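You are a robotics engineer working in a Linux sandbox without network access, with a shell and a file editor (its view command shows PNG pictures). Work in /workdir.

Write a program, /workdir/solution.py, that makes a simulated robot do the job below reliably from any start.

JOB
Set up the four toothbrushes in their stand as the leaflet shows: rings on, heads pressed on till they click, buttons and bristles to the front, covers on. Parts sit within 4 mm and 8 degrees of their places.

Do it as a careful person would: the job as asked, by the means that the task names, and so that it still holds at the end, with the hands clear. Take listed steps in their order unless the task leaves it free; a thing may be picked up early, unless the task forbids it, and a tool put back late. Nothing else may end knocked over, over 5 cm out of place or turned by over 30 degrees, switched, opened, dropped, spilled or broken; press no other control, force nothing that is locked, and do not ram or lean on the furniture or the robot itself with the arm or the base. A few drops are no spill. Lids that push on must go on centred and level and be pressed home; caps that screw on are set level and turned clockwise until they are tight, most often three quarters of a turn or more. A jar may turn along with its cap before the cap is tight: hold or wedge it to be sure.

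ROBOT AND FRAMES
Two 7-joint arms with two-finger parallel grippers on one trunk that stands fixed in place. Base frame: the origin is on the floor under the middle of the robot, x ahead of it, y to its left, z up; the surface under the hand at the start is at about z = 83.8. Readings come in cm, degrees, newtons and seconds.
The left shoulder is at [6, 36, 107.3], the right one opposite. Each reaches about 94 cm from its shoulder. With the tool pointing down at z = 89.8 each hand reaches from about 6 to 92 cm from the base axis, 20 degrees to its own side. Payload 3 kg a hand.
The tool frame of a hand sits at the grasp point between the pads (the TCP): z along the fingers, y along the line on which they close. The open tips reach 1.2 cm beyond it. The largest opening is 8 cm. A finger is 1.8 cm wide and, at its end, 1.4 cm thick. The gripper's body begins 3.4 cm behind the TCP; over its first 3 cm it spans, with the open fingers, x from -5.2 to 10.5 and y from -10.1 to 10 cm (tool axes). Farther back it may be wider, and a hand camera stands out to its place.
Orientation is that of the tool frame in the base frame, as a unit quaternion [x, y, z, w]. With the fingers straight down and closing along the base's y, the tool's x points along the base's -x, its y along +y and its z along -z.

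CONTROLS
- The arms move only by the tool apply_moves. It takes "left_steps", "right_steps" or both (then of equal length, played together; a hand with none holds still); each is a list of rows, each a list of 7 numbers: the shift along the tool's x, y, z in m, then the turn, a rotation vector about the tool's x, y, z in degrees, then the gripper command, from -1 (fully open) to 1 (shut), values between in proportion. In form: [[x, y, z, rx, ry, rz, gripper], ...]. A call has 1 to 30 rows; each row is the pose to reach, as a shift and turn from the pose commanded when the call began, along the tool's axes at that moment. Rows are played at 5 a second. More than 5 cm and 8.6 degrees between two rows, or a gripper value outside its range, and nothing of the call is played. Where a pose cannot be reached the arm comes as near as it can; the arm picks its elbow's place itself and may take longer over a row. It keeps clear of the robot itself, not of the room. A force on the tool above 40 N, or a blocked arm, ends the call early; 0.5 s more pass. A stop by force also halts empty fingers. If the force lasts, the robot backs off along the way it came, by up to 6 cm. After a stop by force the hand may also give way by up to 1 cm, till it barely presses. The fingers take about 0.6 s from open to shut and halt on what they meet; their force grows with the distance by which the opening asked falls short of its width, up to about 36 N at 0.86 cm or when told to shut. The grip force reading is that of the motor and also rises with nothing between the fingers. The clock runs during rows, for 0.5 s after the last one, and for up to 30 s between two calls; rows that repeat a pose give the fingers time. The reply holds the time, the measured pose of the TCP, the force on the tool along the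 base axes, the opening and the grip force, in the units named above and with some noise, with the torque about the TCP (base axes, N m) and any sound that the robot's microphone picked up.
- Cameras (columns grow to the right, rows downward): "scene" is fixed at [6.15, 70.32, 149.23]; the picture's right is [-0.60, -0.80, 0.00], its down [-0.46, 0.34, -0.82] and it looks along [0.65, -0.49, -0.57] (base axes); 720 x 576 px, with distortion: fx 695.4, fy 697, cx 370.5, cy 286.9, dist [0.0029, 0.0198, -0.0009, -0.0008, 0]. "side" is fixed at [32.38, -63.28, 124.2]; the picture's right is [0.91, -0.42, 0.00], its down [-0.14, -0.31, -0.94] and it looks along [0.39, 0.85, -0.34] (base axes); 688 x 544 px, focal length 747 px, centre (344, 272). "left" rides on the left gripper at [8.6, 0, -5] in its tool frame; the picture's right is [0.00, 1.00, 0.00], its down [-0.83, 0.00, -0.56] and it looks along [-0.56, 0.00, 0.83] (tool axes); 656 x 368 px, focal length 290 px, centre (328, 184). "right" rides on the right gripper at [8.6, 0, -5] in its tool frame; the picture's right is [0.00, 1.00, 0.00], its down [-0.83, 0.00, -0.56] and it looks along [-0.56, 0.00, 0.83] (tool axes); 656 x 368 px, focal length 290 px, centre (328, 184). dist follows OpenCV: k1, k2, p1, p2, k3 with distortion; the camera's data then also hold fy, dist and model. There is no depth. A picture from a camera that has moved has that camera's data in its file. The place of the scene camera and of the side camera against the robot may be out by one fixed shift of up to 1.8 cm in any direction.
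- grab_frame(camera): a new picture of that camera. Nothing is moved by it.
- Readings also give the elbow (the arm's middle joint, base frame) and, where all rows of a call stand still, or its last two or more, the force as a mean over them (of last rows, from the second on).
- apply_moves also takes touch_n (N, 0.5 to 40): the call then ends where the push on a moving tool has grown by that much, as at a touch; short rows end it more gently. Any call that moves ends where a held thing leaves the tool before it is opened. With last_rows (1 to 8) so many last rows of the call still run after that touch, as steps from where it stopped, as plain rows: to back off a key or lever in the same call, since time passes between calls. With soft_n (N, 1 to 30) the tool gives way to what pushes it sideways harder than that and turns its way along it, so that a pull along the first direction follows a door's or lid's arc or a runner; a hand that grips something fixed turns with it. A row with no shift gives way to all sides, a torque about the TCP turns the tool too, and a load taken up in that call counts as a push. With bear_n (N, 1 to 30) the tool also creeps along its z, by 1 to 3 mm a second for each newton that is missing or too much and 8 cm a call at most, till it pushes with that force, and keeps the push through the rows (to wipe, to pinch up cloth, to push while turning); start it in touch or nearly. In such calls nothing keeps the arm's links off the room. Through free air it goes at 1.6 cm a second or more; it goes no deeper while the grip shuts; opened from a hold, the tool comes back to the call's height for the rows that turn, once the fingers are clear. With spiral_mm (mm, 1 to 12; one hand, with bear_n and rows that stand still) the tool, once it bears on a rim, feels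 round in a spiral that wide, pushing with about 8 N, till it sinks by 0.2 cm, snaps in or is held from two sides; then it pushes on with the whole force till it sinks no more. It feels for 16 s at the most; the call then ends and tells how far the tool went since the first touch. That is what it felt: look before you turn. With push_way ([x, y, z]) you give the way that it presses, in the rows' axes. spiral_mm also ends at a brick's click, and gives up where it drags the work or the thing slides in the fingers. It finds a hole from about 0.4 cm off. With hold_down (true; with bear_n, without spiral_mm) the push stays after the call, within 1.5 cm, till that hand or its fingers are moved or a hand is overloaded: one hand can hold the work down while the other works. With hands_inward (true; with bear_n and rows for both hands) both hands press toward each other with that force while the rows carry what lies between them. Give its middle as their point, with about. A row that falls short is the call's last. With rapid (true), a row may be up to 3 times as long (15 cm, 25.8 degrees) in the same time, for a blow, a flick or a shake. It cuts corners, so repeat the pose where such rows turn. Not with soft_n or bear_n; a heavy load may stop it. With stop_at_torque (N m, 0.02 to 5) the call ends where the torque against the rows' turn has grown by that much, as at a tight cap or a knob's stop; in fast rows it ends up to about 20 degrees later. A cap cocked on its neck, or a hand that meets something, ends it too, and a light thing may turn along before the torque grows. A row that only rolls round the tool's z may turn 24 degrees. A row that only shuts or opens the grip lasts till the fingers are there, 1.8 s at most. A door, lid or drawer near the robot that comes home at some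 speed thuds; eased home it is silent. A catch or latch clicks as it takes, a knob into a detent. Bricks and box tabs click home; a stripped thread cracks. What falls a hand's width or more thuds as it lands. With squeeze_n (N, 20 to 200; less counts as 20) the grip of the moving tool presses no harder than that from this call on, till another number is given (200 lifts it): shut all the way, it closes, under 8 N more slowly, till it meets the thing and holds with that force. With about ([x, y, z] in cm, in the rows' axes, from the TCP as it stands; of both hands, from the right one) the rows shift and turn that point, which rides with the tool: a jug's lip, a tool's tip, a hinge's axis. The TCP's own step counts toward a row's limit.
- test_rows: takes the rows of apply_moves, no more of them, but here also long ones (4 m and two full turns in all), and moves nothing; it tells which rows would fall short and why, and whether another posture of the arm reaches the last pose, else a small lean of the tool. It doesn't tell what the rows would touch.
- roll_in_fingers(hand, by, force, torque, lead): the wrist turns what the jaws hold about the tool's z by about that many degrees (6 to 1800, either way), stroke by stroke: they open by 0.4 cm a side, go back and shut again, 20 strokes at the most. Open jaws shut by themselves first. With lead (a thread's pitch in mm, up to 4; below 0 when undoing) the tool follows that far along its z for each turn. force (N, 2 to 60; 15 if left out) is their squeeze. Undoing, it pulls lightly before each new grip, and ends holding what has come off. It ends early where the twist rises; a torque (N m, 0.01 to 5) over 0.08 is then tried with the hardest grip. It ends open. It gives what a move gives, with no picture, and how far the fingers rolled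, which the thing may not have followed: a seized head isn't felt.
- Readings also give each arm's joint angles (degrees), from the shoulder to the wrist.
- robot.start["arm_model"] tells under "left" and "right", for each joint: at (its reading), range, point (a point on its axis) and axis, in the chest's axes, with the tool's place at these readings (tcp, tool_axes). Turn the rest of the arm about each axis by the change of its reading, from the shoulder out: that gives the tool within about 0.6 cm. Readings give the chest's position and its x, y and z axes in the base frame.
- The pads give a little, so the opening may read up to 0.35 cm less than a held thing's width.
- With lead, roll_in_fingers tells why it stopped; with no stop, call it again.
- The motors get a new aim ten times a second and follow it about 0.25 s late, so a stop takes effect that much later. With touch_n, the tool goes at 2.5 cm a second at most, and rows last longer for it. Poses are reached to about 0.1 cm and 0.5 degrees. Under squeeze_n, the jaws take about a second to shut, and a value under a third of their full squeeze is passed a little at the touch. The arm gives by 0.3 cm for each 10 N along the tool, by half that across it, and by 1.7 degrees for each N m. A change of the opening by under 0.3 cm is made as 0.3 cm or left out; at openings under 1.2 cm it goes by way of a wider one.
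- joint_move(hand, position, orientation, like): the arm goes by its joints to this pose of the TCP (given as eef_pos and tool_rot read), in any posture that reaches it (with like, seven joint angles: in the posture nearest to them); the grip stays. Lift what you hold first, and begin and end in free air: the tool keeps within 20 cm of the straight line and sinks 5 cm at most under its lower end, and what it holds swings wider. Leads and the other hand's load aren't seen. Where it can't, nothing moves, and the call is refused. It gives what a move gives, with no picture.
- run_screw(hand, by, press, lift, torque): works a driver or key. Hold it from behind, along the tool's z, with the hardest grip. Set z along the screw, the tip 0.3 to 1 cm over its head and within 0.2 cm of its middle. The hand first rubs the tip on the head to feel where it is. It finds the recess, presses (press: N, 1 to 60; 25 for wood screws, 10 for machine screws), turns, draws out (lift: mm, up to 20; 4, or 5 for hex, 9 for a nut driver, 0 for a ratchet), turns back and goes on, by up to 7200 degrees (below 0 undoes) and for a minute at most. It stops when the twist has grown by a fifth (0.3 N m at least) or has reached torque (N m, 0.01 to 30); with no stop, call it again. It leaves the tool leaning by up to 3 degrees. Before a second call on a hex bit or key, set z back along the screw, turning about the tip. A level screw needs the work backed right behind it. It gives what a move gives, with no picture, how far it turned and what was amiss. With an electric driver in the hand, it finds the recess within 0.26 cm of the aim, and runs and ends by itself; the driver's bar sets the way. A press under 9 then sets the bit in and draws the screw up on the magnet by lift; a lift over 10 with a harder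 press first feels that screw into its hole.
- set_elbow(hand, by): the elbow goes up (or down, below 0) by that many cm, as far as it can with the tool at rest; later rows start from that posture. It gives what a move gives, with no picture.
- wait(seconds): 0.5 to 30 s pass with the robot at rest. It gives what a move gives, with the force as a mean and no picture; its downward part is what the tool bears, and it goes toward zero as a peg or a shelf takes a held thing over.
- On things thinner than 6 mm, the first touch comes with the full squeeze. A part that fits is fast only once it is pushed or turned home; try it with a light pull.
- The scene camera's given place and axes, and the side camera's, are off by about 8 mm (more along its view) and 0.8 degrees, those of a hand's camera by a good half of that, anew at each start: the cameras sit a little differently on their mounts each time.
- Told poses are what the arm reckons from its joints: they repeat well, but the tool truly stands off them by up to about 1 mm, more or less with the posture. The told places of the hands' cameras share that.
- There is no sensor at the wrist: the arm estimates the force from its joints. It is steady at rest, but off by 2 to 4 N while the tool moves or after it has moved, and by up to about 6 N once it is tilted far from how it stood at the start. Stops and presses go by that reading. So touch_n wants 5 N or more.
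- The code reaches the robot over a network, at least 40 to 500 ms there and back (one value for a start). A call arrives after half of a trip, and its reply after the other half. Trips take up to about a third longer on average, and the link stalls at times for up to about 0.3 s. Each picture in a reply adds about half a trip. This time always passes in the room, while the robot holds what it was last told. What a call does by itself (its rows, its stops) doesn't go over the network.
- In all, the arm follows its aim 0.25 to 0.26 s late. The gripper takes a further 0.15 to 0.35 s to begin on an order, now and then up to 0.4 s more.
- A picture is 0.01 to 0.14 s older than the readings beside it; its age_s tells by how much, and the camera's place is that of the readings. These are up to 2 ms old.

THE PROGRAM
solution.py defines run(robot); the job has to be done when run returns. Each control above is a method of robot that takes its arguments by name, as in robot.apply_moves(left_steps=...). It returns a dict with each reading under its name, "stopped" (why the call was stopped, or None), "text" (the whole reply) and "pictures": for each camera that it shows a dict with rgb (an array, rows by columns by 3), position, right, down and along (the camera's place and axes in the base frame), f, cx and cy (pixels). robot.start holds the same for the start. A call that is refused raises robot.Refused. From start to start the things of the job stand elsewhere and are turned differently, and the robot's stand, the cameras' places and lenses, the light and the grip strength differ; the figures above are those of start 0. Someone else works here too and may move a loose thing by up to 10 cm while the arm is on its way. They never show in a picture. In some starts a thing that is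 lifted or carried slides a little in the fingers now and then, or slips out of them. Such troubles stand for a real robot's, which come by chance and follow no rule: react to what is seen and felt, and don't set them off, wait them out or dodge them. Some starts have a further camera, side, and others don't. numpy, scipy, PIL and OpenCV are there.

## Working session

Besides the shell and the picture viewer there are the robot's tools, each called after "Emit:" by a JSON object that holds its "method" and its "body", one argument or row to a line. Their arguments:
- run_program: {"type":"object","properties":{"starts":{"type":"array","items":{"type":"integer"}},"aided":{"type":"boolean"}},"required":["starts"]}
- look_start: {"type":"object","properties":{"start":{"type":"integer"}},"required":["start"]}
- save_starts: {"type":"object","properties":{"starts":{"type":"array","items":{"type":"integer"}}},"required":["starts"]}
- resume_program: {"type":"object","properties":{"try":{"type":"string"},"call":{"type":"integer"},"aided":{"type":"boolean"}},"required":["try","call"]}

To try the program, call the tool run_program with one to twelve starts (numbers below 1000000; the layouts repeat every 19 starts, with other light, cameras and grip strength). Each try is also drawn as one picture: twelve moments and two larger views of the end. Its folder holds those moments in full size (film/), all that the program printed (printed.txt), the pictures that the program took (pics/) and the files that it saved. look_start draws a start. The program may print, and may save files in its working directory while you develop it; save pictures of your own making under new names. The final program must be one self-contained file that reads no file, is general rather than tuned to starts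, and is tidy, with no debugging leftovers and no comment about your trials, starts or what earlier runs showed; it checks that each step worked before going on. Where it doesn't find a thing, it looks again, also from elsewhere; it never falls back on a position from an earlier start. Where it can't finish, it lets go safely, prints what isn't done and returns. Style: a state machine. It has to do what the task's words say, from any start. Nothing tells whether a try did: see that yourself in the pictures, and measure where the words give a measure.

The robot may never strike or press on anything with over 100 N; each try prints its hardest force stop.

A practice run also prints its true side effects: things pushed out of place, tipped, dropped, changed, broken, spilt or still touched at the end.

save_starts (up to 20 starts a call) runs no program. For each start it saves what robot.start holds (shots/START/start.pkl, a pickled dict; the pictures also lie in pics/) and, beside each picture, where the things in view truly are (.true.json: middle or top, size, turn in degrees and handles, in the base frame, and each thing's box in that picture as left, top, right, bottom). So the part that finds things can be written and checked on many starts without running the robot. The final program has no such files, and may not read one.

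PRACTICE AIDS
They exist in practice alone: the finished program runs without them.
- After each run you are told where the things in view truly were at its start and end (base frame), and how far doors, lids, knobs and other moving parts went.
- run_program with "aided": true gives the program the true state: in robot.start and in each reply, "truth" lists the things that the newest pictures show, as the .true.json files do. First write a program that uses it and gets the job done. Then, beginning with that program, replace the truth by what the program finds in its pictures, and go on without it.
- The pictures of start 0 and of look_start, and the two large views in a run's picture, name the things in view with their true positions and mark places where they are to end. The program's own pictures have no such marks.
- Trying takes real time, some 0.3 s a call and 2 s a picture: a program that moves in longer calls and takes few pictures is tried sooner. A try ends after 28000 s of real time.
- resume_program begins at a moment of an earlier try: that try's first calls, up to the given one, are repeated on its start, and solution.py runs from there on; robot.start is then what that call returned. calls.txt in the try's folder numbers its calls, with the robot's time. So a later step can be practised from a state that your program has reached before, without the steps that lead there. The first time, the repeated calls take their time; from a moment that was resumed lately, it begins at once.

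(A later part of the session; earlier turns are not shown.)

```bash
cd /workdir && cat src/00_head.py src/10_shapes.py src/20_vision.py
```

```text
"""Sets up four electric toothbrushes in their stand: handles, rings, heads, covers.

Lengths are in cm and angles in degrees. Poses are 4 x 4 matrices. The frame of a part has
its origin in the middle of its foot, z up its axis and x towards its front.
"""
import collections
import dataclasses
import functools
import itertools
import math

import cv2
import numpy as np
from scipy.optimize import least_squares, linear_sum_assignment
from scipy.sparse import coo_matrix, csgraph
from scipy.spatial import ConvexHull, KDTree
from scipy.spatial.transform import Rotation

UP = np.array([0.0, 0.0, 1.0])


# --------------------------------------------------------------------------- poses

def pose(position=(0, 0, 0), rotation=None):
    result = np.eye(4)
    result[:3, 3] = position
    if rotation is not None:
        result[:3, :3] = rotation
    return result


def turn(vector):
    return Rotation.from_rotvec(vector, degrees=True).as_matrix()


def turn_vector(rotation):
    return Rotation.from_matrix(rotation[:3, :3]).as_rotvec(degrees=True)


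def upright(position, yaw=0.0):
    return pose(position, turn(UP * yaw))


def inverse(frame):
    return pose(-frame[:3, :3].T @ frame[:3, 3], frame[:3, :3].T)


def apply(frame, points):
    return np.asarray(points, float) @ frame[:3, :3].T + frame[:3, 3]


def shifted(frame, by):
    return pose(frame[:3, 3] + by, frame[:3, :3])


def raised(frame, by):
    return shifted(frame, UP * by)


def spun(frame, angle):
    """The pose turned about the upright line through its origin."""
    return pose(frame[:3, 3], turn(UP * angle) @ frame[:3, :3])


def norm(vector):
    return np.linalg.norm(vector, axis=-1)


def wrap(angle, period=360.0):
    return (angle + period / 2) % period - period / 2


def bearing(vector):
    return math.degrees(math.atan2(vector[1], vector[0]))


def heading(angle):
    return np.array([math.cos(math.radians(angle)), math.sin(math.radians(angle)), 0.0])


def yaw_of(frame):
    return bearing(frame[:3, 0])


def fallen(frame):
    return frame[2, 2] < 0.75


def levelled(frame, height=0.0):
    """The upright pose that has the same yaw, and the same point at this height up its axis."""
    return upright(apply(frame, (0, 0, height)) - UP * height, yaw_of(frame))


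def apart(first, second):
    """Distance and angle between two poses."""
    return norm(first[:3, 3] - second[:3, 3]), norm(turn_vector(inverse(first) @ second))


def tool_pose(position, azimuth, pitch=0.0):
    """Fingers down, raised by `pitch` towards `azimuth`; the hand's camera is behind them."""
    along = heading(azimuth) * math.sin(math.radians(pitch)) - UP * math.cos(math.radians(pitch))
    closing = heading(azimuth + 90)
    return pose(position, np.column_stack([np.cross(closing, along), closing, along]))


def ramp(value, low, high):
    return np.clip((value - low) / (high - low), 0.0, 1.0)


# --------------------------------------------------------------------------- shapes

class Piece:
    """A convex body of one colour. A `skin` is only seen; it is no obstacle."""

    def __init__(self, colour, points, skin=False):
        hull = ConvexHull(points)
        self.colour = colour
        self.skin = skin
        self.points = hull.points[hull.vertices]
        self.planes = np.unique(hull.equations.round(6), axis=0)
        self.middle = (self.points.min(0) + self.points.max(0)) / 2
        self.half = self.points.max(0) - self.middle
        self.radius = norm(self.points - self.middle).max()
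        self.faces = hull.points[hull.simplices]

    def distance(self, points):
        return (points @ self.planes[:, :3].T + self.planes[:, 3]).max(-1)

    def entry(self, eye, rays):
        """How far unit rays from `eye` go till they meet the piece; infinite if they miss."""
        found = np.full(len(rays), np.inf)
        near = norm(np.cross(rays, self.middle - eye)) < self.radius
        if near.any():
            slope = rays[near] @ self.planes[:, :3].T
            slope[np.abs(slope) < 1e-9] = 1e-9
            crossing = -(self.planes[:, :3] @ eye + self.planes[:, 3]) / slope
            first = np.where(slope < 0, crossing, 0.0).max(1)
            last = np.where(slope > 0, crossing, np.inf).min(1)
            found[near] = np.where(first < last, first, np.inf)
        return found

    def surface(self, step):
        """Points all over the piece, about `step` apart."""
        points = [self.points]
        for corners in self.faces:
            count = int(norm(corners - np.roll(corners, 1, 0)).max() / step) + 1
            shares = [(i, j, count - i - j) for i in range(count + 1) for j in range(count + 1 - i)]
            points.append(np.array(shares) @ corners / count)
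        points = np.vstack(points)
        return points[np.unique(np.round(points / (0.6 * step)), axis=0, return_index=True)[1]]


def circle(radius, z=0.0, count=32):
    angles = np.arange(count) * 2 * np.pi / count
    return np.column_stack([radius * np.cos(angles), radius * np.sin(angles), np.full(count, z)])


def lathe(*profile):
    """Round about z, through (height, radius) pairs."""
    return np.vstack([circle(radius, z) for z, radius in profile])


def disc(radius, back, front, y, z):
    """Round about a line along x."""
    return lathe((back, radius), (front, radius))[:, [2, 0, 1]] + [0, y, z]


def box(xs, ys, zs):
    return np.array(list(itertools.product(xs, ys, zs)), float)


def rounded_square(half, corner, z):
    rim = circle(corner, z, 16) @ turn(UP * 11.25).T
    return rim + np.sign(rim) * [half - corner, half - corner, 0]


class Shape:
    """Pieces; the first is the one by whose colour the thing is found."""

    def __init__(self, pieces, step=0.4):
        self.pieces = pieces
        self.solids = [piece for piece in pieces if not piece.skin]
        self.corners = np.vstack([piece.points for piece in self.solids])
        self.middle = (self.corners.min(0) + self.corners.max(0)) / 2
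        self.core = pieces[0].middle
        self.step = step

    def cloud(self):
        return np.vstack([piece.surface(self.step) for piece in self.solids])

    def samples(self):
        """For each colour, some points of the surface that show it, and their normals."""
        groups = {}
        for piece in self.pieces:
            points = piece.surface(piece.radius / 12)
            normals = piece.planes[(points @ piece.planes[:, :3].T + piece.planes[:, 3]).argmax(1), :3]
            bare = np.all([other.distance(points + 0.02 * normals) > 0 for other in self.pieces], axis=0)
            groups.setdefault(piece.colour, []).append(np.hstack([points, normals])[bare])
        groups = {colour: np.vstack(rows) for colour, rows in groups.items() if colour not in ("steel", "mouth")}
        return {colour: np.random.default_rng(0).permutation(rows)[:120].reshape(-1, 2, 3).swapaxes(0, 1)
                for colour, rows in groups.items()}

    def distance(self, points):
        """Least distance of the points from the shape; below 0 where one is inside."""
        least = np.inf
        for piece in self.solids:
            near = points[(np.abs(points - piece.middle) < piece.half + 2.5).all(1)]
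            if len(near):
                least = min(least, piece.distance(near).min())
        return least


TRAY_HEIGHT = 0.8
STAND_HEIGHT = 3.6
HOLE_PLACES = (-7.5, -2.5, 2.5, 7.5)
HOLE_FLOOR = 0.9
SHOULDER = 12.0
COLLAR = 12.8
SHAFT_TIP = 14.9
RING_HEIGHT = 0.72
BRISTLE_HEIGHT = 6.5
COVER_HEIGHT = 2.5
COVER_SEAT = (0.33, 0.0, 5.0)
HANDLE_COLOURS = ("teal", "black", "pink", "purple")
RING_COLOURS = ("yellow", "red", "green", "orange")


def handle_shape(colour):
    return Shape([
        Piece(colour, lathe((0, 1.25), (0.3, 1.31), (10.0, 1.33), (SHOULDER, 1.24))),
        Piece("white", lathe((SHOULDER, 0.75), (COLLAR, 0.75))),
        Piece("steel", lathe((COLLAR, 0.23), (14.55, 0.23), (SHAFT_TIP, 0.14))),
        Piece("button", disc(0.49, 1.1, 1.38, 0, 8.7), skin=True),
        Piece("button", box((1.1, 1.38), (-0.2, 0.2), (5.0, 6.5)), skin=True)])


def ring_shape(colour):
    return Shape([
        Piece(colour, lathe((0, 1.25), (RING_HEIGHT, 1.25))),
        Piece("opening", lathe((RING_HEIGHT - 0.01, 0.82), (RING_HEIGHT + 0.01, 0.82)), skin=True)])


def head_shape(colour):
    return Shape([
        Piece(colour, disc(0.69, 0.27, 1.04, 0, BRISTLE_HEIGHT)),
        Piece("white", lathe((0, 0.89), (2.2, 0.76), (3.3, 0.42))),
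        Piece("white", lathe((3.3, 0.42), (4.4, 0.37))),
        Piece("white", lathe((4.4, 0.37), (5.9, 0.3))),
        Piece("white", disc(0.69, -0.3, 0.27, 0, BRISTLE_HEIGHT))], step=0.3)


def cover_shape(colour):
    return Shape([
        Piece(colour, np.vstack([
            rounded_square(1.11, 0.42, 0), rounded_square(1.14, 0.44, 0.2),
            rounded_square(1.14, 0.44, COVER_HEIGHT - 0.18), rounded_square(1.09, 0.38, COVER_HEIGHT - 0.05),
            rounded_square(0.96, 0.22, COVER_HEIGHT)])),
        Piece("mouth", np.vstack([rounded_square(0.95, 0.25, z) for z in (-0.01, 0.01)]), skin=True)])


def stand_shape(colour):
    pieces = [Piece(colour, box((-3.5, 3.5), (y - 2.9, y + 2.9), (0, STAND_HEIGHT))) for y in HOLE_PLACES]
    for y in HOLE_PLACES:
        mouth = lathe((STAND_HEIGHT, 1.43), (STAND_HEIGHT + 0.01, 1.43)) + [0, y, 0]
        pieces.append(Piece("hole", mouth, skin=True))
    shape = Shape(pieces, step=0.8)
    shape.core = shape.middle
    return shape


@functools.cache
def shape_of(kind, colour):
    makers = {"handle": handle_shape, "ring": ring_shape, "head": head_shape, "cover": cover_shape,
              "stand": stand_shape}
    return makers[kind](colour)


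@functools.cache
def post_shape(radius, height):
    return Shape([Piece("wood", lathe((0, radius), (height, radius))[::2])], step=0.5)


FINGER_TIP = 1.2
HAND_BODY = [
    Piece("hand", np.vstack([box((-2.2, 2.2), (-9.7, 9.7), (-3.4,)),
                             box((-2.7, 2.7), (-10.2, 10.2), (-4.2,)),
                             box((-3.2, 3.2), (-10.3, 10.3), (-10.0,))])),
    Piece("hand", box((-5.2, -2.5), (-3.5, 3.5), (-9.0, -4.4))),
    Piece("hand", np.vstack([box((7.2, 11.2), (-1.7, 1.7), (-8.2, -6.0)),
                             box((8.6, 10.0), (-1.7, 1.7), (-4.3,))])),
    Piece("hand", np.vstack([box((3.0,), (-1, 1), (-10.0, -8.0)), box((8.0,), (-1, 1), (-8.0, -6.0))])),
    Piece("hand", lathe((-26.0, 6.5), (-10.0, 6.5))[::2])]
HAND_CORNERS = np.vstack([piece.points for piece in HAND_BODY])


@functools.cache
def gripper_shape(gap, margin=0.0):
    """The hand at this opening, in the tool frame, with fingers stouter by `margin`."""
    half, wide = gap / 2, 0.9 + margin
    pad = box((-wide, wide), (half - margin, half + 1.4 + margin), (-0.65 - margin, FINGER_TIP + margin))
    shank = np.vstack([box((-wide, wide), (half + 0.7 - margin, half + 1.5 + margin), (-0.65,)),
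                       box((-wide - 0.15, wide + 0.15), (half + 1.6 - margin, half + 2.7 + margin), (-2.3,))])
    root = box((-wide - 0.15, wide + 0.15), (half + 1.1, half + 2.7 + margin), (-3.5, -2.3))
    fingers = [Piece("hand", part * [1, side, 1]) for side in (-1, 1) for part in (pad, shank, root)]
    return Shape(fingers + HAND_BODY)

# --------------------------------------------------------------------------- pictures

# colour: middle hue, hue tolerance, least saturation
HUES = {
    "teal": (174, 24, 0.30), "purple": (277, 24, 0.35), "pink": (334, 16, 0.22),
    "red": (0, 15, 0.48), "orange": (22, 12, 0.52), "yellow": (56, 10, 0.42),
    "green": (122, 28, 0.32), "blue": (213, 20, 0.25), "bristle": (213, 20, 0.45),
    "tray": (40, 9, 0.18),
}


def likeness(colour, rgb):
    """0 to 1: how well balanced pixels (the counter is grey at 0.5) match a colour."""
    hsv = cv2.cvtColor(np.ascontiguousarray(rgb, np.float32).reshape(-1, 1, 3), cv2.COLOR_RGB2HSV)
    hue, saturation, value = np.moveaxis(hsv.reshape(rgb.shape), -1, 0)
    if colour in HUES:
        middle, tolerance, least = HUES[colour]
        if colour == "orange":
            middle = middle + 8 * ramp(value, 0.35, 0.55) * ramp(saturation, 0.35, 0.65)
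        if colour in RING_COLOURS:  # glare makes their tops pale
            least = least * (1 - 0.45 * ramp(value, 0.52, 0.64))
        if colour == "yellow":
            tolerance = tolerance + 10 * ramp(saturation, 0.62, 0.78)
        return (ramp(np.abs(wrap(hue - middle)) / tolerance, 1.0, 0.6)
                * ramp(saturation, 0.8 * least, 1.15 * least) * ramp(value, 0.05, 0.12))
    if colour == "black":
        return ramp(value, 0.26, 0.16)
    if colour == "button":
        return ramp(saturation, 0.34, 0.22) * ramp(value, 0.2, 0.32)
    if colour == "white":
        return ramp(saturation, 0.40, 0.22) * ramp(value, 0.12, 0.25)
    if colour == "counter":
        return ramp(saturation, 0.2, 0.1)
    if colour == "steel":
        return ramp(saturation, 0.5, 0.3)
    return np.ones_like(value)


def blueness(rgb):
    return (rgb[..., 2] - rgb[..., 0]) / (rgb[..., 2] + rgb[..., 0] + 0.05)


def grain(rgb):
    """How speckled a picture is round each pixel. The counter has about 0.025, smooth things 0.005."""
    light = cv2.GaussianBlur(rgb.mean(2), (0, 0), 0.7)
    return cv2.blur(np.abs(light - cv2.GaussianBlur(light, (0, 0), 1.2)), (3, 3)) / (light + 0.05)


class Camera:
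    """What is known of a hand's camera: its error on the mount and its colour cast."""

    def __init__(self):
        self.error = np.zeros(6)
        self.gain = np.full(3, 1 / 290.0)


class View:
    """One picture of a hand's camera, with the tool's pose and opening at that moment.

    `load` is the shape and pose of a held part that is in the way.
    """

    def __init__(self, picture, camera, tool, gap, load=None):
        axes = np.column_stack([picture["right"], picture["down"], picture["along"]])
        self.told = pose(picture["position"], Rotation.from_matrix(axes).as_matrix())
        self.picture = picture
        self.raw = picture["rgb"]
        self.focal = picture["f"]
        self.centre = np.array([picture["cx"], picture["cy"]]) - 0.5
        self.size = np.array(self.raw.shape[1::-1])
        self.camera = camera
        self.tool = tool
        self.gap = round(gap, 1)
        self.load = load
        self.refresh()

    def refresh(self):
        self.place()
        self.rgb = (self.raw * self.camera.gain).astype(np.float32)
        self._maps = {}

    def place(self):
        self.frame = self.told @ pose(self.camera.error[:3], turn(self.camera.error[3:]))
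        self.eye = self.frame[:3, 3]

    def project(self, points):
        """Pixels and depths of points."""
        local = (np.asarray(points, float) - self.eye) @ self.frame[:3, :3]
        depth = local[..., 2]
        return local[..., :2] / np.maximum(depth, 0.01)[..., None] * self.focal + self.centre, depth

    def rays(self, pixels):
        local = np.concatenate([(pixels - self.centre) / self.focal, np.ones(pixels.shape[:-1] + (1,))], -1)
< truncated lines 402-419 >
...nvexHull(self.project(points)[0].astype(np.int32)), 0)
            self._maps["free"] = mask
        return self._maps["free"]

    def colour_map(self, colour):
        if colour not in self._maps:
            self._maps[colour] = likeness(colour, self.rgb)
            if colour == "white":
                self._maps[colour] *= ramp(grain(self.rgb), 0.018, 0.009)
            if colour == "counter":
                self._maps[colour] *= ramp(grain(self.rgb), 0.006, 0.012)
        return self._maps[colour]

    def look_up(self, image, points):
        """Values of `image` where the points show, and whether they are in sight."""
        pixels, depth = self.project(points)
        seen = self.within(pixels) & (depth > 2)
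        column, row = np.moveaxis(np.where(seen[..., None], pixels + 0.5, 0).astype(int), -1, 0)
        return image[row, column], seen & (self.free()[row, column] > 0)

    def top_view(self, image, grid, z):
        """`image` redrawn on a level grid at height z, and where that is in sight."""
        points = np.dstack([grid, np.full(grid.shape[:2], z)])
        pixels, depth = self.project(points)
        pixels = pixels.astype(np.float32)
        seen = cv2.remap(self.free(), pixels, None, cv2.INTER_NEAREST) > 0
        seen &= self.within(pixels) & (depth > 2) & (norm(points - self.eye) < 48)
        return cv2.remap(image, pixels, None, cv2.INTER_LINEAR), seen


STATED_COUNTER_HEIGHT = 83.8
WORK_AREA = ((50.0, 98.0), (-55.0, 85.0))


@functools.cache
def level_grid(step, area=WORK_AREA):
    return np.dstack(np.meshgrid(np.arange(*area[0], step), np.arange(*area[1], step), indexing="ij"))


# --------------------------------------------------------------------------- calibration

def triangulate(views):
    """Points of the room that show alike in two of the views."""
    sift, matcher, found = cv2.SIFT_create(2500), cv2.BFMatcher(), []
    features = [sift.detectAndCompute(cv2.cvtColor(view.raw, cv2.COLOR_RGB2GRAY), view.free()) for view in views]
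    for (a, (keys_a, looks_a)), (b, (keys_b, looks_b)) in itertools.combinations(zip(views, features), 2):
        if min(len(keys_a), len(keys_b)) < 10 or not 4 < norm(a.eye - b.eye) < 32:
            continue
        pairs = [best for best, second in matcher.knnMatch(looks_a, looks_b, k=2)
                 if best.distance < 0.75 * second.distance]
        if not pairs:
            continue
        rays_a = a.rays(np.array([keys_a[pair.queryIdx].pt for pair in pairs]))
        rays_b = b.rays(np.array([keys_b[pair.trainIdx].pt for pair in pairs]))
        across = np.cross(rays_a, rays_b)
        sine = np.maximum(norm(across), 1e-6)
        along = (np.cross(b.eye - a.eye, rays_b) * across).sum(1) / sine ** 2
        miss = np.abs(across @ (b.eye - a.eye)) / sine
        good = (sine > 0.12) & (along > 8) & (along < 60) & (miss < 1.0)
        found.append(a.eye + rays_a[good] * along[good, None])
    return np.vstack(found + [np.zeros((0, 3))])


def counter_matches(views, height, reach):
    """Patches of the counter seen in two views: rows of view, view, pixel, pixel."""
    step, half = 0.08, 14
    grid = level_grid(step)
    textures, sights = [], []
    for view in views:
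        texture, seen = view.top_view(view.raw.mean(2, dtype=np.float32), grid, height)
        textures.append(cv2.GaussianBlur(texture, (0, 0), 1) - cv2.GaussianBlur(texture, (0, 0), 5))
        sights.append(cv2.erode(seen.astype(np.uint8), np.ones((2 * half + 1,) * 2)))
    rows, wide = [], half + reach
    for i, j in itertools.combinations(range(len(views)), 2):
        for a, b in np.argwhere((sights[i] & sights[j])[wide:-wide:20, wide:-wide:20]) * 20 + wide:
            patch = textures[i][a - half:a + half + 1, b - half:b + half + 1]
            if np.median(np.abs(patch)) < 1.5:
                continue
            fits = cv2.matchTemplate(textures[j][a - wide:a + wide + 1, b - wide:b + wide + 1], patch,
                                     cv2.TM_CCOEFF_NORMED)
            r, c = np.unravel_index(fits.argmax(), fits.shape)
            if fits[r, c] < 0.72 or min(r, c) == 0 or max(r, c) == 2 * reach:
                continue
            before, after = fits[[r - 1, r], [c, c - 1]], fits[[r + 1, r], [c, c + 1]]
            bend = before + after - 2 * fits[r, c]
            if bend.max() < -0.03:
                moved = grid[a, b] + step * (np.array([r, c]) - reach + 0.5 * (before - after) / bend)
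                rows.append([i, j, *views[i].project([*grid[a, b], height])[0],
                             *views[j].project([*moved, height])[0]])
    return np.array(rows).reshape(-1, 6)


def calibrate(views):
    """Finds the camera's error and colour cast from the counter's grain.

    Returns points on the counter, or None if the views have too little of it in common.
    """
    camera = views[0].camera
    heights = triangulate(views)[:, 2]
    heights = heights[np.abs(heights - views[0].eye[2] + 30) < 20]
    if len(heights) < 20:
        return None
    crowd = np.abs(heights[:, None] - heights) < 1.0
    state = np.append(camera.error, np.median(heights[crowd[crowd.sum(1).argmax()]]))

    def landings(state):
        camera.error = state[:6]
        first, second = np.zeros((2, len(rows), 3))
        for index, view in enumerate(views):
            view.place()
            first[rows[:, 0] == index] = view.on_level(rows[rows[:, 0] == index, 2:4], state[6])
            second[rows[:, 1] == index] = view.on_level(rows[rows[:, 1] == index, 4:6], state[6])
        return first, second

    def misfit(free, fixed):
        first, second = landings(np.append(free, fixed))
        return np.concatenate([(first - second)[:, :2].ravel(), 0.02 * free[:6]])

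    for reach, scale in ((24, 0.1), (8, 0.04), (3, 0.03)):
        rows = counter_matches(views, state[6], reach)
        if len(rows) < 60:
            return None
        state = least_squares(misfit, state, loss="cauchy", f_scale=scale, args=([],)).x
        landings(state)
    if abs(state[6] - STATED_COUNTER_HEIGHT) < 0.4:
        state[6] = STATED_COUNTER_HEIGHT
        state[:6] = least_squares(misfit, state[:6], loss="cauchy", f_scale=0.03, args=(state[6:],)).x
    first, second = landings(state)
    good = norm(first - second) < 0.08
    if good.sum() < 60:
        return None
    colours = []
    for index, view in enumerate(views):
        column, row = rows[good & (rows[:, 0] == index), 2:4].astype(int).T
        colours.append(cv2.blur(view.raw, (7, 7))[row, column].astype(float))
    colours = np.vstack(colours)
    cast = np.median(colours / colours.mean(1, keepdims=True), axis=0)
    camera.gain = 0.5 / (cast * np.median(colours.mean(1)))
    for view in views:
        view.refresh()
    return first[good]


# --------------------------------------------------------------------------- fitting shapes to pictures

def first_hits(view, pixels, bodies):
    """For each pixel the body and the piece that it shows (-1 for none), and the distance."""
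    rays = view.rays(pixels)
    body_hit, piece_hit = np.full((2, len(rays)), -1)
    distance = np.full(len(rays), np.inf)
    for number, (shape, frame) in enumerate(bodies):
        eye, local = apply(inverse(frame), view.eye), rays @ frame[:3, :3]
        for index, piece in enumerate(shape.pieces):
            entry = piece.entry(eye, local) if piece.distance(eye) > 0 else distance
            nearer = entry < distance
            body_hit[nearer], piece_hit[nearer], distance[nearer] = number, index, entry[nearer]
    return body_hit, piece_hit, distance


def outline(view, shape, frame, others, spacing=2.5):
    """The shape's visible edges: points in its frame, pixels, outward normals, colour on each side."""
    found = []
    for index, piece in enumerate(shape.pieces):
        pixels, depth = view.project(apply(frame, piece.points))
        if depth.min() < 2:
            continue
        corners = cv2.convexHull(pixels.astype(np.float32), returnPoints=False)[:, 0]
        sides = pixels[np.roll(corners, -1)] - pixels[corners]
        lengths = np.maximum(norm(sides), 1e-6)
        ends = np.cumsum(lengths)
        marks = np.arange(spacing / 2, ends[-1], max(spacing, ends[-1] / 200))
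        side = np.searchsorted(ends, marks)
        share = (1 - (ends[side] - marks) / lengths[side])[:, None]
        points = piece.points[corners[side]] * (1 - share) + piece.points[np.roll(corners, -1)[side]] * share
        normals = sides[side][:, ::-1] * [1, -1] / lengths[side, None]
        normals *= np.sign(((pixels[corners[side]] - pixels.mean(0)) * normals).sum(1))[:, None]
        found.append(np.column_stack([points, normals, np.full(len(side), index)]))
    found = np.vstack(found + [np.zeros((0, 6))])
    pixels, _ = view.project(apply(frame, found[:, :3]))
    inside = view.within(pixels, 4)
    found, pixels = found[inside], pixels[inside]
    points, normals, owner = found[:, :3], found[:, 3:5], found[:, 5].astype(int)
    bodies = [(shape, frame), (gripper_shape(view.gap, 0.12), view.tool), *others]
    body, piece, distance = first_hits(view, np.vstack([pixels - 1.2 * normals, pixels + 1.5 * normals]), bodies)
    colours = np.array([piece.colour for piece in shape.pieces] + [""])
    shown = np.where(body == 0, colours[np.where(body == 0, piece, -1)], "")
    count = len(points)
    hidden = (body[count:] > 0) & (distance[count:] < norm(apply(frame, points) - view.eye) - 0.3)
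    keep = (shown[:count] == colours[owner]) & (shown[count:] != colours[owner]) & ~hidden
    return points[keep], pixels[keep], normals[keep], colours[owner][keep], shown[count:][keep]


def edge_candidates(view, pixels, normals, inner, outer, reach):
    """The three likeliest edges along each normal: offsets in pixels, and weights."""
    steps = np.arange(-reach - 3, reach + 4)
    tangents = normals[:, ::-1] * [-1, 1]
    line = pixels[:, None] + steps[None, :, None] * normals[:, None]
    profile = np.mean([cv2.remap(view.rgb, (line + k * tangents[:, None]).astype(np.float32), None,
                                 cv2.INTER_LINEAR, borderMode=cv2.BORDER_REPLICATE) for k in (-1, 0, 1)], axis=0)
    change = profile[:, 2:] - profile[:, :-2]
    light = change.mean(2)
    slope = np.sqrt(light ** 2 + ((change - light[..., None]) ** 2).sum(2))
    left, middle, right = slope[:, 1:-3], slope[:, 2:-2], slope[:, 3:-1]
    within, beyond = profile[:, 1:-5], profile[:, 5:-1]
    weight = np.where((middle >= left) & (middle > right), middle / (middle + 0.08), 0.0)
    for colour, around in set(zip(inner, outer)):
        mine = (inner == colour) & (outer == around)
        if colour == "hole":
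            gate = ramp(beyond[mine].mean(2) - within[mine].mean(2), 0.0, 0.08)
        elif colour == "opening":
            gate = likeness(around, beyond[mine]) * ramp(beyond[mine].max(2) - within[mine].max(2), -0.05, 0.1)
        elif colour == "mouth":
            gate = ramp(middle[mine] / (within[mine].mean(2) + beyond[mine].mean(2) + 0.05), 0.04, 0.1)
        elif colour == "blue":
            gate = (ramp(blueness(within[mine]) - blueness(beyond[mine]), 0.02, 0.12)
                    * ramp(blueness(within[mine]), -0.12, 0.0) * ramp(blueness(beyond[mine]), 0.22, 0.1))
        else:
            gate = likeness(colour, within[mine])
            if colour in HUES or colour == "black":
                gate = gate * (1 - 0.9 * likeness(colour, beyond[mine]))
            elif around in HUES:
                gate = gate * likeness(around, beyond[mine])
        weight[mine] *= gate
    offset = steps[3:-3] + 0.5 * (left - right) / np.minimum(left + right - 2 * middle, -1e-6)
    best = np.argsort(-weight, axis=1)[:, :3]
    weight = np.take_along_axis(weight, best, 1)
    return np.where(weight > 0, np.take_along_axis(offset, best, 1), 0.0), weight


class Fit:
    """A fitted pose. `support` is the share of its edges that the pictures bear out."""

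    def __init__(self, frame, borne_out, colours):
        self.frame = frame
        self.borne_out = borne_out
        self.colours = colours
        self.count = len(borne_out)
        self.support = self.support_of(*set(colours) - {"opening", "mouth"})
        self.score = 0.0

    def support_of(self, *colours):
        mine = np.isin(self.colours, colours)
        return float(self.borne_out[mine].mean()) if mine.sum() >= 8 else 0.0


class Doubt:
    """How far off a pose may be: shifts along and turns about the axes of the frame `about`."""

    def __init__(self, about, shifts, turns):
        self.about = about
        self.sizes = np.array([*shifts, *turns], float)


def fit(shape, guess, views, doubt, others=(), reach=0.35):
    """Moves a shape from `guess` onto its edges in the views.

    `others` are (shape, pose) pairs that may hide it. `reach` is how far edges are sought at first.
    """
    firmness = np.diag(1 / np.append(doubt.sizes, 0.3) ** 2)
    state = np.zeros(7)

    def frame_at(state):
        return doubt.about @ pose(state[:3], turn(state[3:6])) @ inverse(doubt.about) @ guess

    for share in (1.0, 0.5, 0.25, 0.0):
        frame, lines = frame_at(state), []
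        for view in views:
            hiding = [*others, view.load] if view.load else others
            points, pixels, normals, inner, outer = outline(view, shape, frame, hiding)
            if not len(points):
                continue
            spots = apply(frame, points)
            depth = view.project(spots)[1]
            width = int(np.clip(share * reach * view.focal / np.median(depth), 2, 30))
            across = np.column_stack([normals, -((pixels - view.centre) * normals).sum(1) / view.focal])
            by_shift = across @ view.frame[:3, :3].T @ doubt.about[:3, :3] * (view.focal / depth)[:, None]
            by_turn = np.radians(np.cross(apply(inverse(doubt.about), spots) - state[:3], by_shift))
            lines.append((np.column_stack([by_shift, by_turn, np.ones(len(points))]), inner,
                          np.full(len(points), width), *edge_candidates(view, pixels, normals, inner, outer, width)))
        if not lines:
            return Fit(guess, np.zeros(0), np.zeros(0, str))
        slopes, colours, widths, offsets, weights = (np.concatenate(column) for column in zip(*lines))
        origin = np.append(state[:6], 0.0)
        for narrowing in (0.8, 0.55, 0.4, 0.3, 0.3):
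            blur = np.maximum(narrowing * widths, 0.6)[:, None]
            miss = offsets - (slopes @ (state - origin))[:, None]
            pull = weights * np.exp(-0.5 * (miss / blur) ** 2)
            total = pull.sum(1)
            trust = total / (total + 0.15)
            target = (pull * offsets).sum(1) / np.maximum(total, 1e-9) + slopes @ origin
            information = slopes.T @ (slopes * trust[:, None]) + firmness
            state = np.linalg.solve(information, slopes.T @ (trust * target))
    borne_out = ((np.abs(miss) < 1.0) & (weights > 0.15)).any(1)
    return Fit(frame_at(state), borne_out, colours)
```

```bash
cd /workdir && sed -n 88,116p src/20_vision.py && cat src/25_finding.py src/30_arm.py
```

```text
        """Pixels and depths of points."""
        local = (np.asarray(points, float) - self.eye) @ self.frame[:3, :3]
        depth = local[..., 2]
        return local[..., :2] / np.maximum(depth, 0.01)[..., None] * self.focal + self.centre, depth

    def rays(self, pixels):
        local = np.concatenate([(pixels - self.centre) / self.focal, np.ones(pixels.shape[:-1] + (1,))], -1)
        return local @ self.frame[:3, :3].T / norm(local)[..., None]

    def on_level(self, pixels, z):
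        rays = self.rays(pixels)
        return self.eye + rays * ((z - self.eye[2]) / rays[..., 2])[..., None]

    def within(self, pixels, margin=2):
        return ((pixels >= margin) & (pixels < self.size - 1 - margin)).all(-1)

    def free(self):
        """Mask of the pixels that the fingers and their load leave free."""
        if "free" not in self._maps:
            mask = np.ones(self.raw.shape[:2], np.uint8)
            bodies = [apply(self.tool, piece.points) for piece in gripper_shape(self.gap, 0.2).pieces[:6]]
            if self.load:
                bodies += [apply(self.load[1], piece.points * [1.25, 1.25, 1]) for piece in self.load[0].solids]
            for points in bodies:
                cv2.fillConvexPoly(mask, cv2.convexHull(self.project(points)[0].astype(np.int32)), 0)
            self._maps["free"] = mask
        return self._maps["free"]

    def colour_map(self, colour):


# --------------------------------------------------------------------------- finding things

def agreement(shape, frames, views):
    """0 to 1 for each of the poses: how well the views show the shape's colours there."""
    turns, places = frames[:, :3, :3].swapaxes(1, 2), frames[:, None, :3, 3]
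    scores, weights = [], []
    for colour, (points, normals) in shape.samples.items():
        points, normals = points @ turns + places, normals @ turns
        matched, looked = np.full(len(frames), 1.0), np.full(len(frames), 3.0)
        for view in views:
            image = 1 - view.colour_map(shape.pieces[0].colour) if colour == "opening" else view.colour_map(colour)
            values, seen = view.look_up(image, points)
            sight = view.eye - points
            facing = seen * np.clip(3 * (normals * sight).sum(-1) / norm(sight), 0, 1)
            if colour == "blue":  # a cover is glossy; its sides mirror what is round them
                facing *= ramp(normals[..., 2], 0.3, 0.7)
            matched += (facing * values).sum(1)
            looked += facing.sum(1)
        scores.append(matched / looked)
        weights.append(1.0 if colour in HUES or colour == "black" else 0.3)
    return np.average(scores, axis=0, weights=weights)


def search(shape, guess, views, doubt):
    """The pose within the doubt round `guess` whose colours agree best, and that agreement."""
    chance = np.random.default_rng(0)
    states = np.zeros((1, 6))
    for share in (1.0, 0.5, 0.25, 0.12):
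        states = np.vstack([states, chance.choice(states, 110) + share * doubt.sizes * chance.normal(size=(110, 6))])
        moves = np.tile(np.eye(4), (len(states), 1, 1))
        moves[:, :3, :3], moves[:, :3, 3] = turn(states[:, 3:]), states[:, :3]
        frames = doubt.about @ moves @ inverse(doubt.about) @ guess
        scores = agreement(shape, frames, views)
        best = np.argsort(0.002 * norm(states / doubt.sizes) ** 2 - scores)[:8]
        states = states[best]
    return frames[best[0]], scores[best[0]]


def views_of(point, views, most=4):
    """The nearest views that have the point in sight."""
    showing = [view for view in views if view.within(view.project(point)[0], 12) and view.project(point)[1] > 4]
    return sorted(showing, key=lambda view: norm(view.eye - point))[:most]


def resting(shape, shift, yaw, lift=0.03, lean=0.3):
    """Gives the doubt about a pose of a thing that stands or lies on something."""
    return lambda frame: Doubt(pose(apply(frame, shape.core)), (shift, shift, lift), (lean, lean, yaw))


def locate(shape, guesses, views, others, doubt_at):
    """The best fit of a shape near one of the guesses; its `score` also weighs the colours.

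    `doubt_at` gives the doubt about a guess.
    """
    views = views_of(apply(guesses[0], shape.core), views)
    guesses = [guesses[index] for index in np.argsort(-agreement(shape, np.array(guesses), views))[:12]]
    rough = sorted((search(shape, guess, views, doubt_at(guess)) for guess in guesses), key=lambda found: -found[1])
    best = Fit(guesses[0], np.zeros(0), np.zeros(0, str))
    for frame, agreed in rough:
        if agreed > max(0.4, rough[0][1] - 0.15):
            doubt = doubt_at(frame)
            narrowed = Doubt(doubt.about, np.minimum(doubt.sizes[:3], 0.3), np.minimum(doubt.sizes[3:], 10))
            found = fit(shape, frame, views, narrowed, others)
            found.score = found.borne_out.sum() / max(found.count, 30) * agreement(shape, found.frame[None], views)[0]
            best = max(best, found, key=lambda found: found.score)
    return best


GRID_STEP = 0.25


def level_mean(views, images, z):
    """The mean over the views of what their images show at each cell of the level grid."""
    tops = [view.top_view(image, level_grid(GRID_STEP), z) for view, image in zip(views, images)]
    return sum(top * seen for top, seen in tops) / (sum(seen.astype(np.float32) for _, seen in tops) + 0.3)


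def peaks(votes, count, least, spacing):
    """Places of the level grid with the most votes."""
    grid, votes, found = level_grid(GRID_STEP), votes.copy(), []
    while len(found) < count and votes.max() > least:
        found.append(grid[np.unravel_index(votes.argmax(), votes.shape)])
        votes[norm(grid - found[-1]) < spacing] = 0
    return found


def blurred(image, width):
    return cv2.GaussianBlur(image, (0, 0), width / GRID_STEP)


def colour_votes(views, colour, heights, width):
    images = [view.colour_map(colour) for view in views]
    votes = np.prod([blurred(level_mean(views, images, z), width) for z in heights], axis=0) ** (1 / len(heights))
    return votes - blurred(votes, 3.0)


def distances(mask):
    """For each cell of the level grid, how far it is inside the mask."""
    return cv2.distanceTransform(mask.astype(np.uint8), cv2.DIST_L2, 5) * GRID_STEP


def cell_of(points):
    grid = level_grid(GRID_STEP)
    cells = np.round((np.asarray(points)[..., :2] - grid[0, 0]) / GRID_STEP).astype(int)
    return tuple(np.moveaxis(np.clip(cells, 0, np.array(grid.shape[:2]) - 1), -1, 0))


class Ground:
    """The counter: its height, the x of its front edge, where it is bare and where trays lie on it."""

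    def __init__(self):
        self.points = np.zeros((0, 3))
        self.height = STATED_COUNTER_HEIGHT
        self.edge = WORK_AREA[0][0]
        self.off_tray = self.bare = np.zeros(level_grid(GRID_STEP).shape[:2])

    def add_points(self, points):
        self.points = np.vstack([self.points, points])
        self.height = float(np.median(self.points[:, 2]))
        self.edge = np.percentile(self.points[:, 0], 1.5) - 0.5

    def map_out(self, views):
        def shown(colour, z):
            share = blurred(level_mean(views, [view.colour_map(colour) for view in views], z), 0.4)
            return (share > 0.45) & (level_grid(GRID_STEP)[..., 0] > self.edge)

        trays = np.zeros(self.bare.shape, np.uint8)
        patches = shown("tray", self.height + TRAY_HEIGHT).astype(np.uint8)
        for contour in cv2.findContours(patches, cv2.RETR_EXTERNAL, cv2.CHAIN_APPROX_SIMPLE)[0]:
            if cv2.contourArea(contour) * GRID_STEP ** 2 > 40:
                cv2.fillConvexPoly(trays, cv2.convexHull(contour), 1)
        self.off_tray = distances(trays == 0)
        self.bare = distances(shown("counter", self.height) & (trays == 0))

    def level(self, points, margin=0.0):
        """The height of the ground at points; that of a tray if one lies within the margin."""
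        return self.height + TRAY_HEIGHT * (self.off_tray[cell_of(points)] <= margin)

    def under(self, points, margin):
        """How far the ground lies under the lowest of the points."""
        return (points[:, 2] - self.level(points, margin)).min()


def read_labels(frame, views):
    """For the stand at this pose: how much each label shows each handle's and each ring's colour."""
    patch = box((3.5,), (-1.6, -1.3, 1.3, 1.6), (1.2, 1.8, 2.4))
    dot = box((3.5,), (-0.3, 0, 0.3), (1.5, 1.8, 2.1))
    shown = np.zeros((2, 4, 4))
    for view in views:
        if apply(inverse(frame), view.eye)[0] > 7:
            for row, (points, colours) in enumerate(((patch, HANDLE_COLOURS), (dot, RING_COLOURS))):
                for (slot, y), (index, colour) in itertools.product(enumerate(HOLE_PLACES), enumerate(colours)):
                    values, seen = view.look_up(view.colour_map(colour), apply(frame, points + [0, y, 0]))
                    shown[row, slot, index] = max(shown[row, slot, index], (values * seen).mean())
    return shown


def label_match(shown):
    return np.mean([table[linear_sum_assignment(-table)] for table in shown])


def find_stand(views, counter, guesses, others):
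    """The stand's pose, by its row of holes or else from the guesses; None if it doesn't show."""
    light = level_mean(views, [np.minimum(view.rgb.mean(2), 0.8) for view in views], counter + STAND_HEIGHT)
    around = [np.roll(blurred(light, 0.2), np.round(heading(angle)[:2] * 2.1 / GRID_STEP).astype(int), (0, 1))
              for angle in range(0, 360, 30)]
    holes = np.clip(np.sort(around, axis=0)[2] - blurred(light, 0.6), 0, 0.2)
    yaws = np.arange(0, 180, 2)
    rows = np.array([sum(np.roll(holes, np.round(heading(yaw + 90)[:2] * y / GRID_STEP).astype(int), (0, 1))
                         for y in HOLE_PLACES) for yaw in yaws])
    for place in peaks(rows.max(0), 3, 0.1, 3.0):
        guesses = [*guesses, upright([*place, counter], yaws[rows.argmax(0)[cell_of(place)]])]
    shape, best, best_score = shape_of("stand", "white"), None, 0.0
    for guess in guesses:
        near = views_of(guess[:3, 3], views)
        found = fit(shape, guess, near, resting(shape, 0.5, 4)(guess), others(guess), reach=0.6)
        for frame in (found.frame, found.frame @ upright((0, 0, 0), 180)):
            labels = label_match(read_labels(frame, views))
            if found.support > 0.45 and labels > 0.3 and found.support + labels > best_score:
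                best, best_score = frame, found.support + labels
    return best


def find_backdrop(points, counter, behind):
    """The leaflet's plane, as a normal towards the robot and an offset; it lies beyond x = `behind`."""
    points = points[(points[:, 2] > counter + 1.5) & (points[:, 0] > behind)]
    chance, best = np.random.default_rng(0), []
    for _ in range(600 if len(points) > 20 else 0):
        a, b, c = points[chance.choice(len(points), 3, replace=False)]
        normal = np.cross(b - a, c - a)
        normal = -np.sign(normal[0]) * normal / max(norm(normal), 1e-6)
        near = points[np.abs((points - a) @ normal) < 0.5]
        if normal[0] < -0.6 and 0 < normal[2] < 0.75 and len(near) > len(best):
            best = near
    if len(best) < 20:
        normal = np.array([-0.9, 0.0, 0.436])
        return normal, -normal @ [behind + 5, 0, counter]
    normal = np.linalg.svd(best - best.mean(0), full_matrices=False)[2][2]
    normal *= -np.sign(normal[0])
    return normal, -normal @ best.mean(0)


# kind: heights at which its colour shows when it stands, its width, yaws to try, least score
LOOKS = {
    "handle": ((3.5, 6, 8.5, 11), 0.7, range(0, 360, 45), 0.25),
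    "ring": ((0.2,), 0.9, (0,), 0.3),
    "cover": ((2.0,), 0.7, (0, 30, 60), 0.4),
    "head": ((6.2,), 0.4, range(0, 360, 30), 0.35),
}


def turned_round(shape, frame, yaws):
    """The pose turned by each of the angles about the upright line through the shape's core."""
    about = pose(apply(frame, shape.core))
    return [spun(about, yaw) @ inverse(about) @ frame for yaw in yaws]


def standing_fits(kind, colour, count, views, ground, others):
    heights, width, yaws, least = LOOKS[kind]
    shape, fits = shape_of(kind, colour), []
    votes = colour_votes(views, colour, ground.height + TRAY_HEIGHT + np.array(heights), width)
    for place in peaks(votes, count + 5, 0.06, 2.0):
        guess = pose([*place, ground.level(place)] - shape.core * [1, 1, 0])
        doubt_at = resting(shape, 0.4, 4 if kind == "head" else 15)
        fits.append(locate(shape, turned_round(shape, guess, yaws), views, others, doubt_at))
        if len(distinct(fits, count, least + 0.12, shape, others)) == count:
            break
    return fits


def laid(shape, place, direction, roll, ground):
    """The pose of a part that lies with its core over a place and its top towards a direction."""
    frames = []
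    for tilt in range(78, 103):
        frame = upright([*place, 0], direction) @ pose(rotation=turn((0, tilt, 0)) @ turn(UP * roll)) @ pose(-shape.core)
        frames.append(raised(frame, -ground.under(apply(frame, shape.corners), 0)))
    return min(frames, key=lambda frame: apply(frame, (0, 0, shape.middle[2]))[2])


def lying_handle_guesses(shape, views, ground):
    """A handle that has fallen over shows as a stripe of its colour."""
    grid = level_grid(GRID_STEP)
    for level in (ground.height + 1.7, ground.height + 3.2):
        votes = np.maximum(colour_votes(views, shape.pieces[0].colour, [level], 0.6), 0)
        for middle in peaks(blurred(votes, 2.0), 3, 0.03, 8.0):
            for _ in range(3):
                near = norm(grid - middle) < 7
                middle = np.average(grid[near], axis=0, weights=votes[near] ** 2 + 1e-9)
            along = np.linalg.eigh(np.cov(grid[near].T, aweights=votes[near] ** 2 + 1e-9))[1][:, 1]
            frames = [laid(shape, middle, bearing(way), roll, ground) for way in (along, -along)
                      for roll in range(0, 360, 90)]
            yield [raised(frame, max(0.0, level - 0.8 - apply(frame, shape.core)[2])) for frame in frames]


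def lying_head_guesses(shape, views, ground, others):
    votes = colour_votes(views, "bristle", [ground.height + 1.4], 0.4)
    for place in peaks(votes, 10, 0.06, 2.0):
        point = np.array([[*place, ground.height + 1.4]])
        if all(body.distance(apply(inverse(frame), point)) > 0.3 for body, frame in others):
            yield [laid(shape, place, direction, roll, ground) for direction in range(0, 360, 15)
                   for roll in range(0, 360, 90)]


def find_standing(kind, colour, count, views, ground, others):
    """Poses of up to `count` parts of one kind that stand on the counter or a tray."""
    fits = standing_fits(kind, colour, count, views, ground, others)
    return distinct(fits, count, LOOKS[kind][3], shape_of(kind, colour), others)


def find_lying(kind, colour, count, views, ground, others):
    """Poses of up to `count` handles or heads that have fallen over."""
    shape = shape_of(kind, colour)
    places = (lying_handle_guesses(shape, views, ground) if kind == "handle"
              else lying_head_guesses(shape, views, ground, others))
    fits = [locate(shape, guesses, views, others, resting(shape, 0.5, 6, lift=0.3, lean=5)) for guesses in places]
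    return distinct(fits, count, LOOKS[kind][3], shape, others)


def distinct(fits, count, least, shape, others):
    """Poses of the best fits that lie neither in each other nor in other things."""
    frames = []
    for found in sorted(fits, key=lambda found: -found.score):
        middle = apply(found.frame, shape.middle)[None]
        bodies = [*others, *((shape, frame) for frame in frames)]
        if found.score > least and all(body.distance(apply(inverse(frame), middle)) > 0.3 for body, frame in bodies):
            frames.append(found.frame)
    return frames[:count]


# --------------------------------------------------------------------------- arms

class Setback(Exception):
    """A step didn't go as planned."""


UPPER_ARM, ELBOW_OFFSET, FOREARM, WRIST_OFFSET, HAND_LENGTH = 32.66, 8.25, 39.28, 8.8, 21.04
LONGEST_STRETCH = 71.5
MIDDLE_ROLL, ROLL_PLAY = -45.0, 152.0


class Posture:
    """How an arm stands, elbow up, with its tool at a pose.

    With a `lean` below 0 the upper arm leans back, and the shoulder may swing round to its stop.
    """

    def __init__(self, shoulder, tool):
        along = tool[:3, 2]
        self.flange = tool[:3, 3] - HAND_LENGTH * along
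        forearm = self.flange - shoulder
        for _ in range(3):
            outward = forearm - (forearm @ along) * along
            outward /= norm(outward)
            self.wrist = self.flange - WRIST_OFFSET * outward
            self.stretch = norm(self.wrist - shoulder)
            line = (self.wrist - shoulder) / self.stretch
            above = UP - line[2] * line
            run = min(UPPER_ARM, (UPPER_ARM ** 2 - FOREARM ** 2 + self.stretch ** 2) / (2 * self.stretch))
            self.elbow = shoulder + run * line + math.sqrt(UPPER_ARM ** 2 - run ** 2) * above / norm(above)
            forearm = (self.wrist - self.elbow) / norm(self.wrist - self.elbow)
        self.across = np.cross(outward, along)
        self.lean = (self.elbow - shoulder) @ heading(bearing(line)) - ELBOW_OFFSET
        roll = np.sign(shoulder[1]) * math.degrees(math.atan2(-outward @ tool[:3, 1], -outward @ tool[:3, 0]))
        self.roll = wrap(roll - MIDDLE_ROLL) + MIDDLE_ROLL
        self.possible = (30 < self.stretch < LONGEST_STRETCH and abs(self.roll - MIDDLE_ROLL) < ROLL_PLAY
                         and -0.85 < forearm @ along < 0.9)

    def distance(self, points):
        """Least distance of the points from the forearm and the wrist."""
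        least = np.inf
        for start, end in ((self.elbow, self.wrist + 7 * self.across), (self.elbow, self.wrist - 7 * self.across),
                           (self.wrist, self.flange)):
            share = np.clip((points - start) @ (end - start) / norm(end - start) ** 2, 0, 1)
            least = min(least, norm(points - start - share[:, None] * (end - start)).min(initial=np.inf) - 6.0)
        return least


def between(first, second, share):
    swing = turn_vector(second @ inverse(first))
    return pose(first[:3, 3] + share * (second[:3, 3] - first[:3, 3]), turn(share * swing) @ first[:3, :3])


def paced(path, step):
    """Poses a row apart along a path, `step` apart at the most, easing off at both its ends."""
    ends = np.cumsum([0, *(max(distance / step, angle / 7.5, 0.05) for distance, angle in map(apart, path, path[1:]))])
    shares = np.linspace(0, 1, math.ceil(1.5 * ends[-1]) + 1)[1:]
    marks = np.interp((3 - 2 * shares) * shares ** 2 * ends[-1], ends, range(len(path)))
    legs = np.minimum(marks.astype(int), len(path) - 2)
    return [between(path[leg], path[leg + 1], mark - leg) for leg, mark in zip(legs, marks)]


class Arm:
    """One arm, with its latest readings and its camera."""

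    def __init__(self, robot, side, readings):
        self.robot = robot
        self.side = side
        self.readings = readings
        self.sign = 1 if side == "left" else -1
        self.shoulder = np.array(readings["chest position"]) + [6.0, 36.0 * self.sign, 0.0]
        self.camera = Camera()
        self.calibrated = False
        self.first_joints = list(readings[side + "_joint angles"])
        self.grip = 1 - self.gap / 4
        self.load = None
        self.in_hand = None

    @property
    def tool(self):
        rotation = Rotation.from_quat(self.readings[self.side + "_tool_rot"])
        return pose(self.readings[self.side + "_eef_pos"], rotation.as_matrix())

    @property
    def gap(self):
        return min(8.0, max(0.0, self.readings[self.side + "_finger_gap"]))

    @property
    def span(self):
        """The opening that the fingers have or are about to take."""
        return self.gap if self.load else 4 * (1 - self.grip)

    def rows(self, poses):
        steps = [inverse(self.tool) @ each for each in poses]
        return {self.side + "_steps": [[*map(float, step[:3, 3] / 100), *map(float, turn_vector(step)), self.grip]
                                       for step in steps]}

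    def play(self, poses, **options):
        """Plays one row for each pose. Returns why the call stopped early, if it did."""
        reply = self.robot.apply_moves(**self.rows(poses), **options)
        self.readings.update(reply, heard=reply.get("heard", ""))
        if self.load and self.gap < 0.2:
            lost, self.load = self.load, None
            raise Setback(f"the {lost} slipped out of the fingers")
        if self.load and "left the tool" in (reply["stopped"] or ""):
            raise Setback(f"the {self.load} slid in the fingers")
        return reply["stopped"]

    def follow(self, path):
        """Goes through the poses of a path: slowly with a load, else briskly from corner to corner."""
        if self.load:
            poses = paced([self.tool, *path], 1.1 if self.load.kind == "handle" else 1.8)
        else:
            poses = [each for leg in zip([self.tool, *path], path) for each in paced(leg, 3.5)]
        poses.append(poses[-1])
        for first in range(0, len(poses), 29):
            part = poses[first:first + 29]
            stopped = self.play([between(self.tool, part[0], 0.5), *part] if first else part)
            if stopped or apart(self.tool, part[-1])[0] > 2:
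                raise Setback(f"the {self.side} arm didn't get through: {stopped}")
        if any(np.greater(apart(self.tool, path[-1]), (0.12, 0.8))):
            self.play([path[-1]] * 2)

    def twisted(self):
        """Whether the elbow has wandered far from its usual place."""
        return norm(Posture(self.shoulder, self.tool).elbow - self.readings[self.side + "_elbow"]) > 12

    def untwist(self, goal):
        """Goes through free air to a pose, into the posture that the arm had at first."""
        self.readings.update(self.robot.joint_move(
            hand=self.side, position=goal[:3, 3].tolist(),
            orientation=Rotation.from_matrix(goal[:3, :3]).as_quat().tolist(), like=self.first_joints))

    def feel_towards(self, goal, force, step=0.35):
        """Goes slowly to a pose. Returns whether it met something on the way."""
        count = int(np.clip(apart(self.tool, goal)[0] / step, 2, 28))
        poses = [between(self.tool, goal, min(1, i / count)) for i in range(1, count + 2)]
        return bool(self.play(poses, touch_n=force))

    def lower_to(self, goal, force, slack):
        """Feels its way down to a pose. Returns whether it got within `slack` of it.

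        The force reading is unsteady, so a first stop on the way is tried again a little harder.
        """
        for push in (force, force + 3):
            self.feel_towards(goal, push)
            if self.tool[2, 3] < goal[2, 3] + slack:
                return True
        return False

    def bear_down(self, force, rows, **options):
        down = [float(share) for share in -self.tool[2, :3]]
        self.play([self.tool] * rows, bear_n=force, push_way=down, **options)

    def aim_opening(self, gap):
        """Sets the opening that the fingers take during the next move."""
        self.grip = 1 - gap / 4

    def open_to(self, gap):
        self.aim_opening(gap)
        self.load = None
        self.play([self.tool] * 3)

    def shut(self):
        self.grip = 1.0
        self.play([self.tool] * 3)

    def held_body(self):
        return (self.load.shape, self.tool @ self.in_hand) if self.load else None

    def look(self):
        picture = self.robot.grab_frame(camera=self.side)["pictures"][self.side]
        return View(picture, self.camera, self.tool, self.gap, self.held_body())
```

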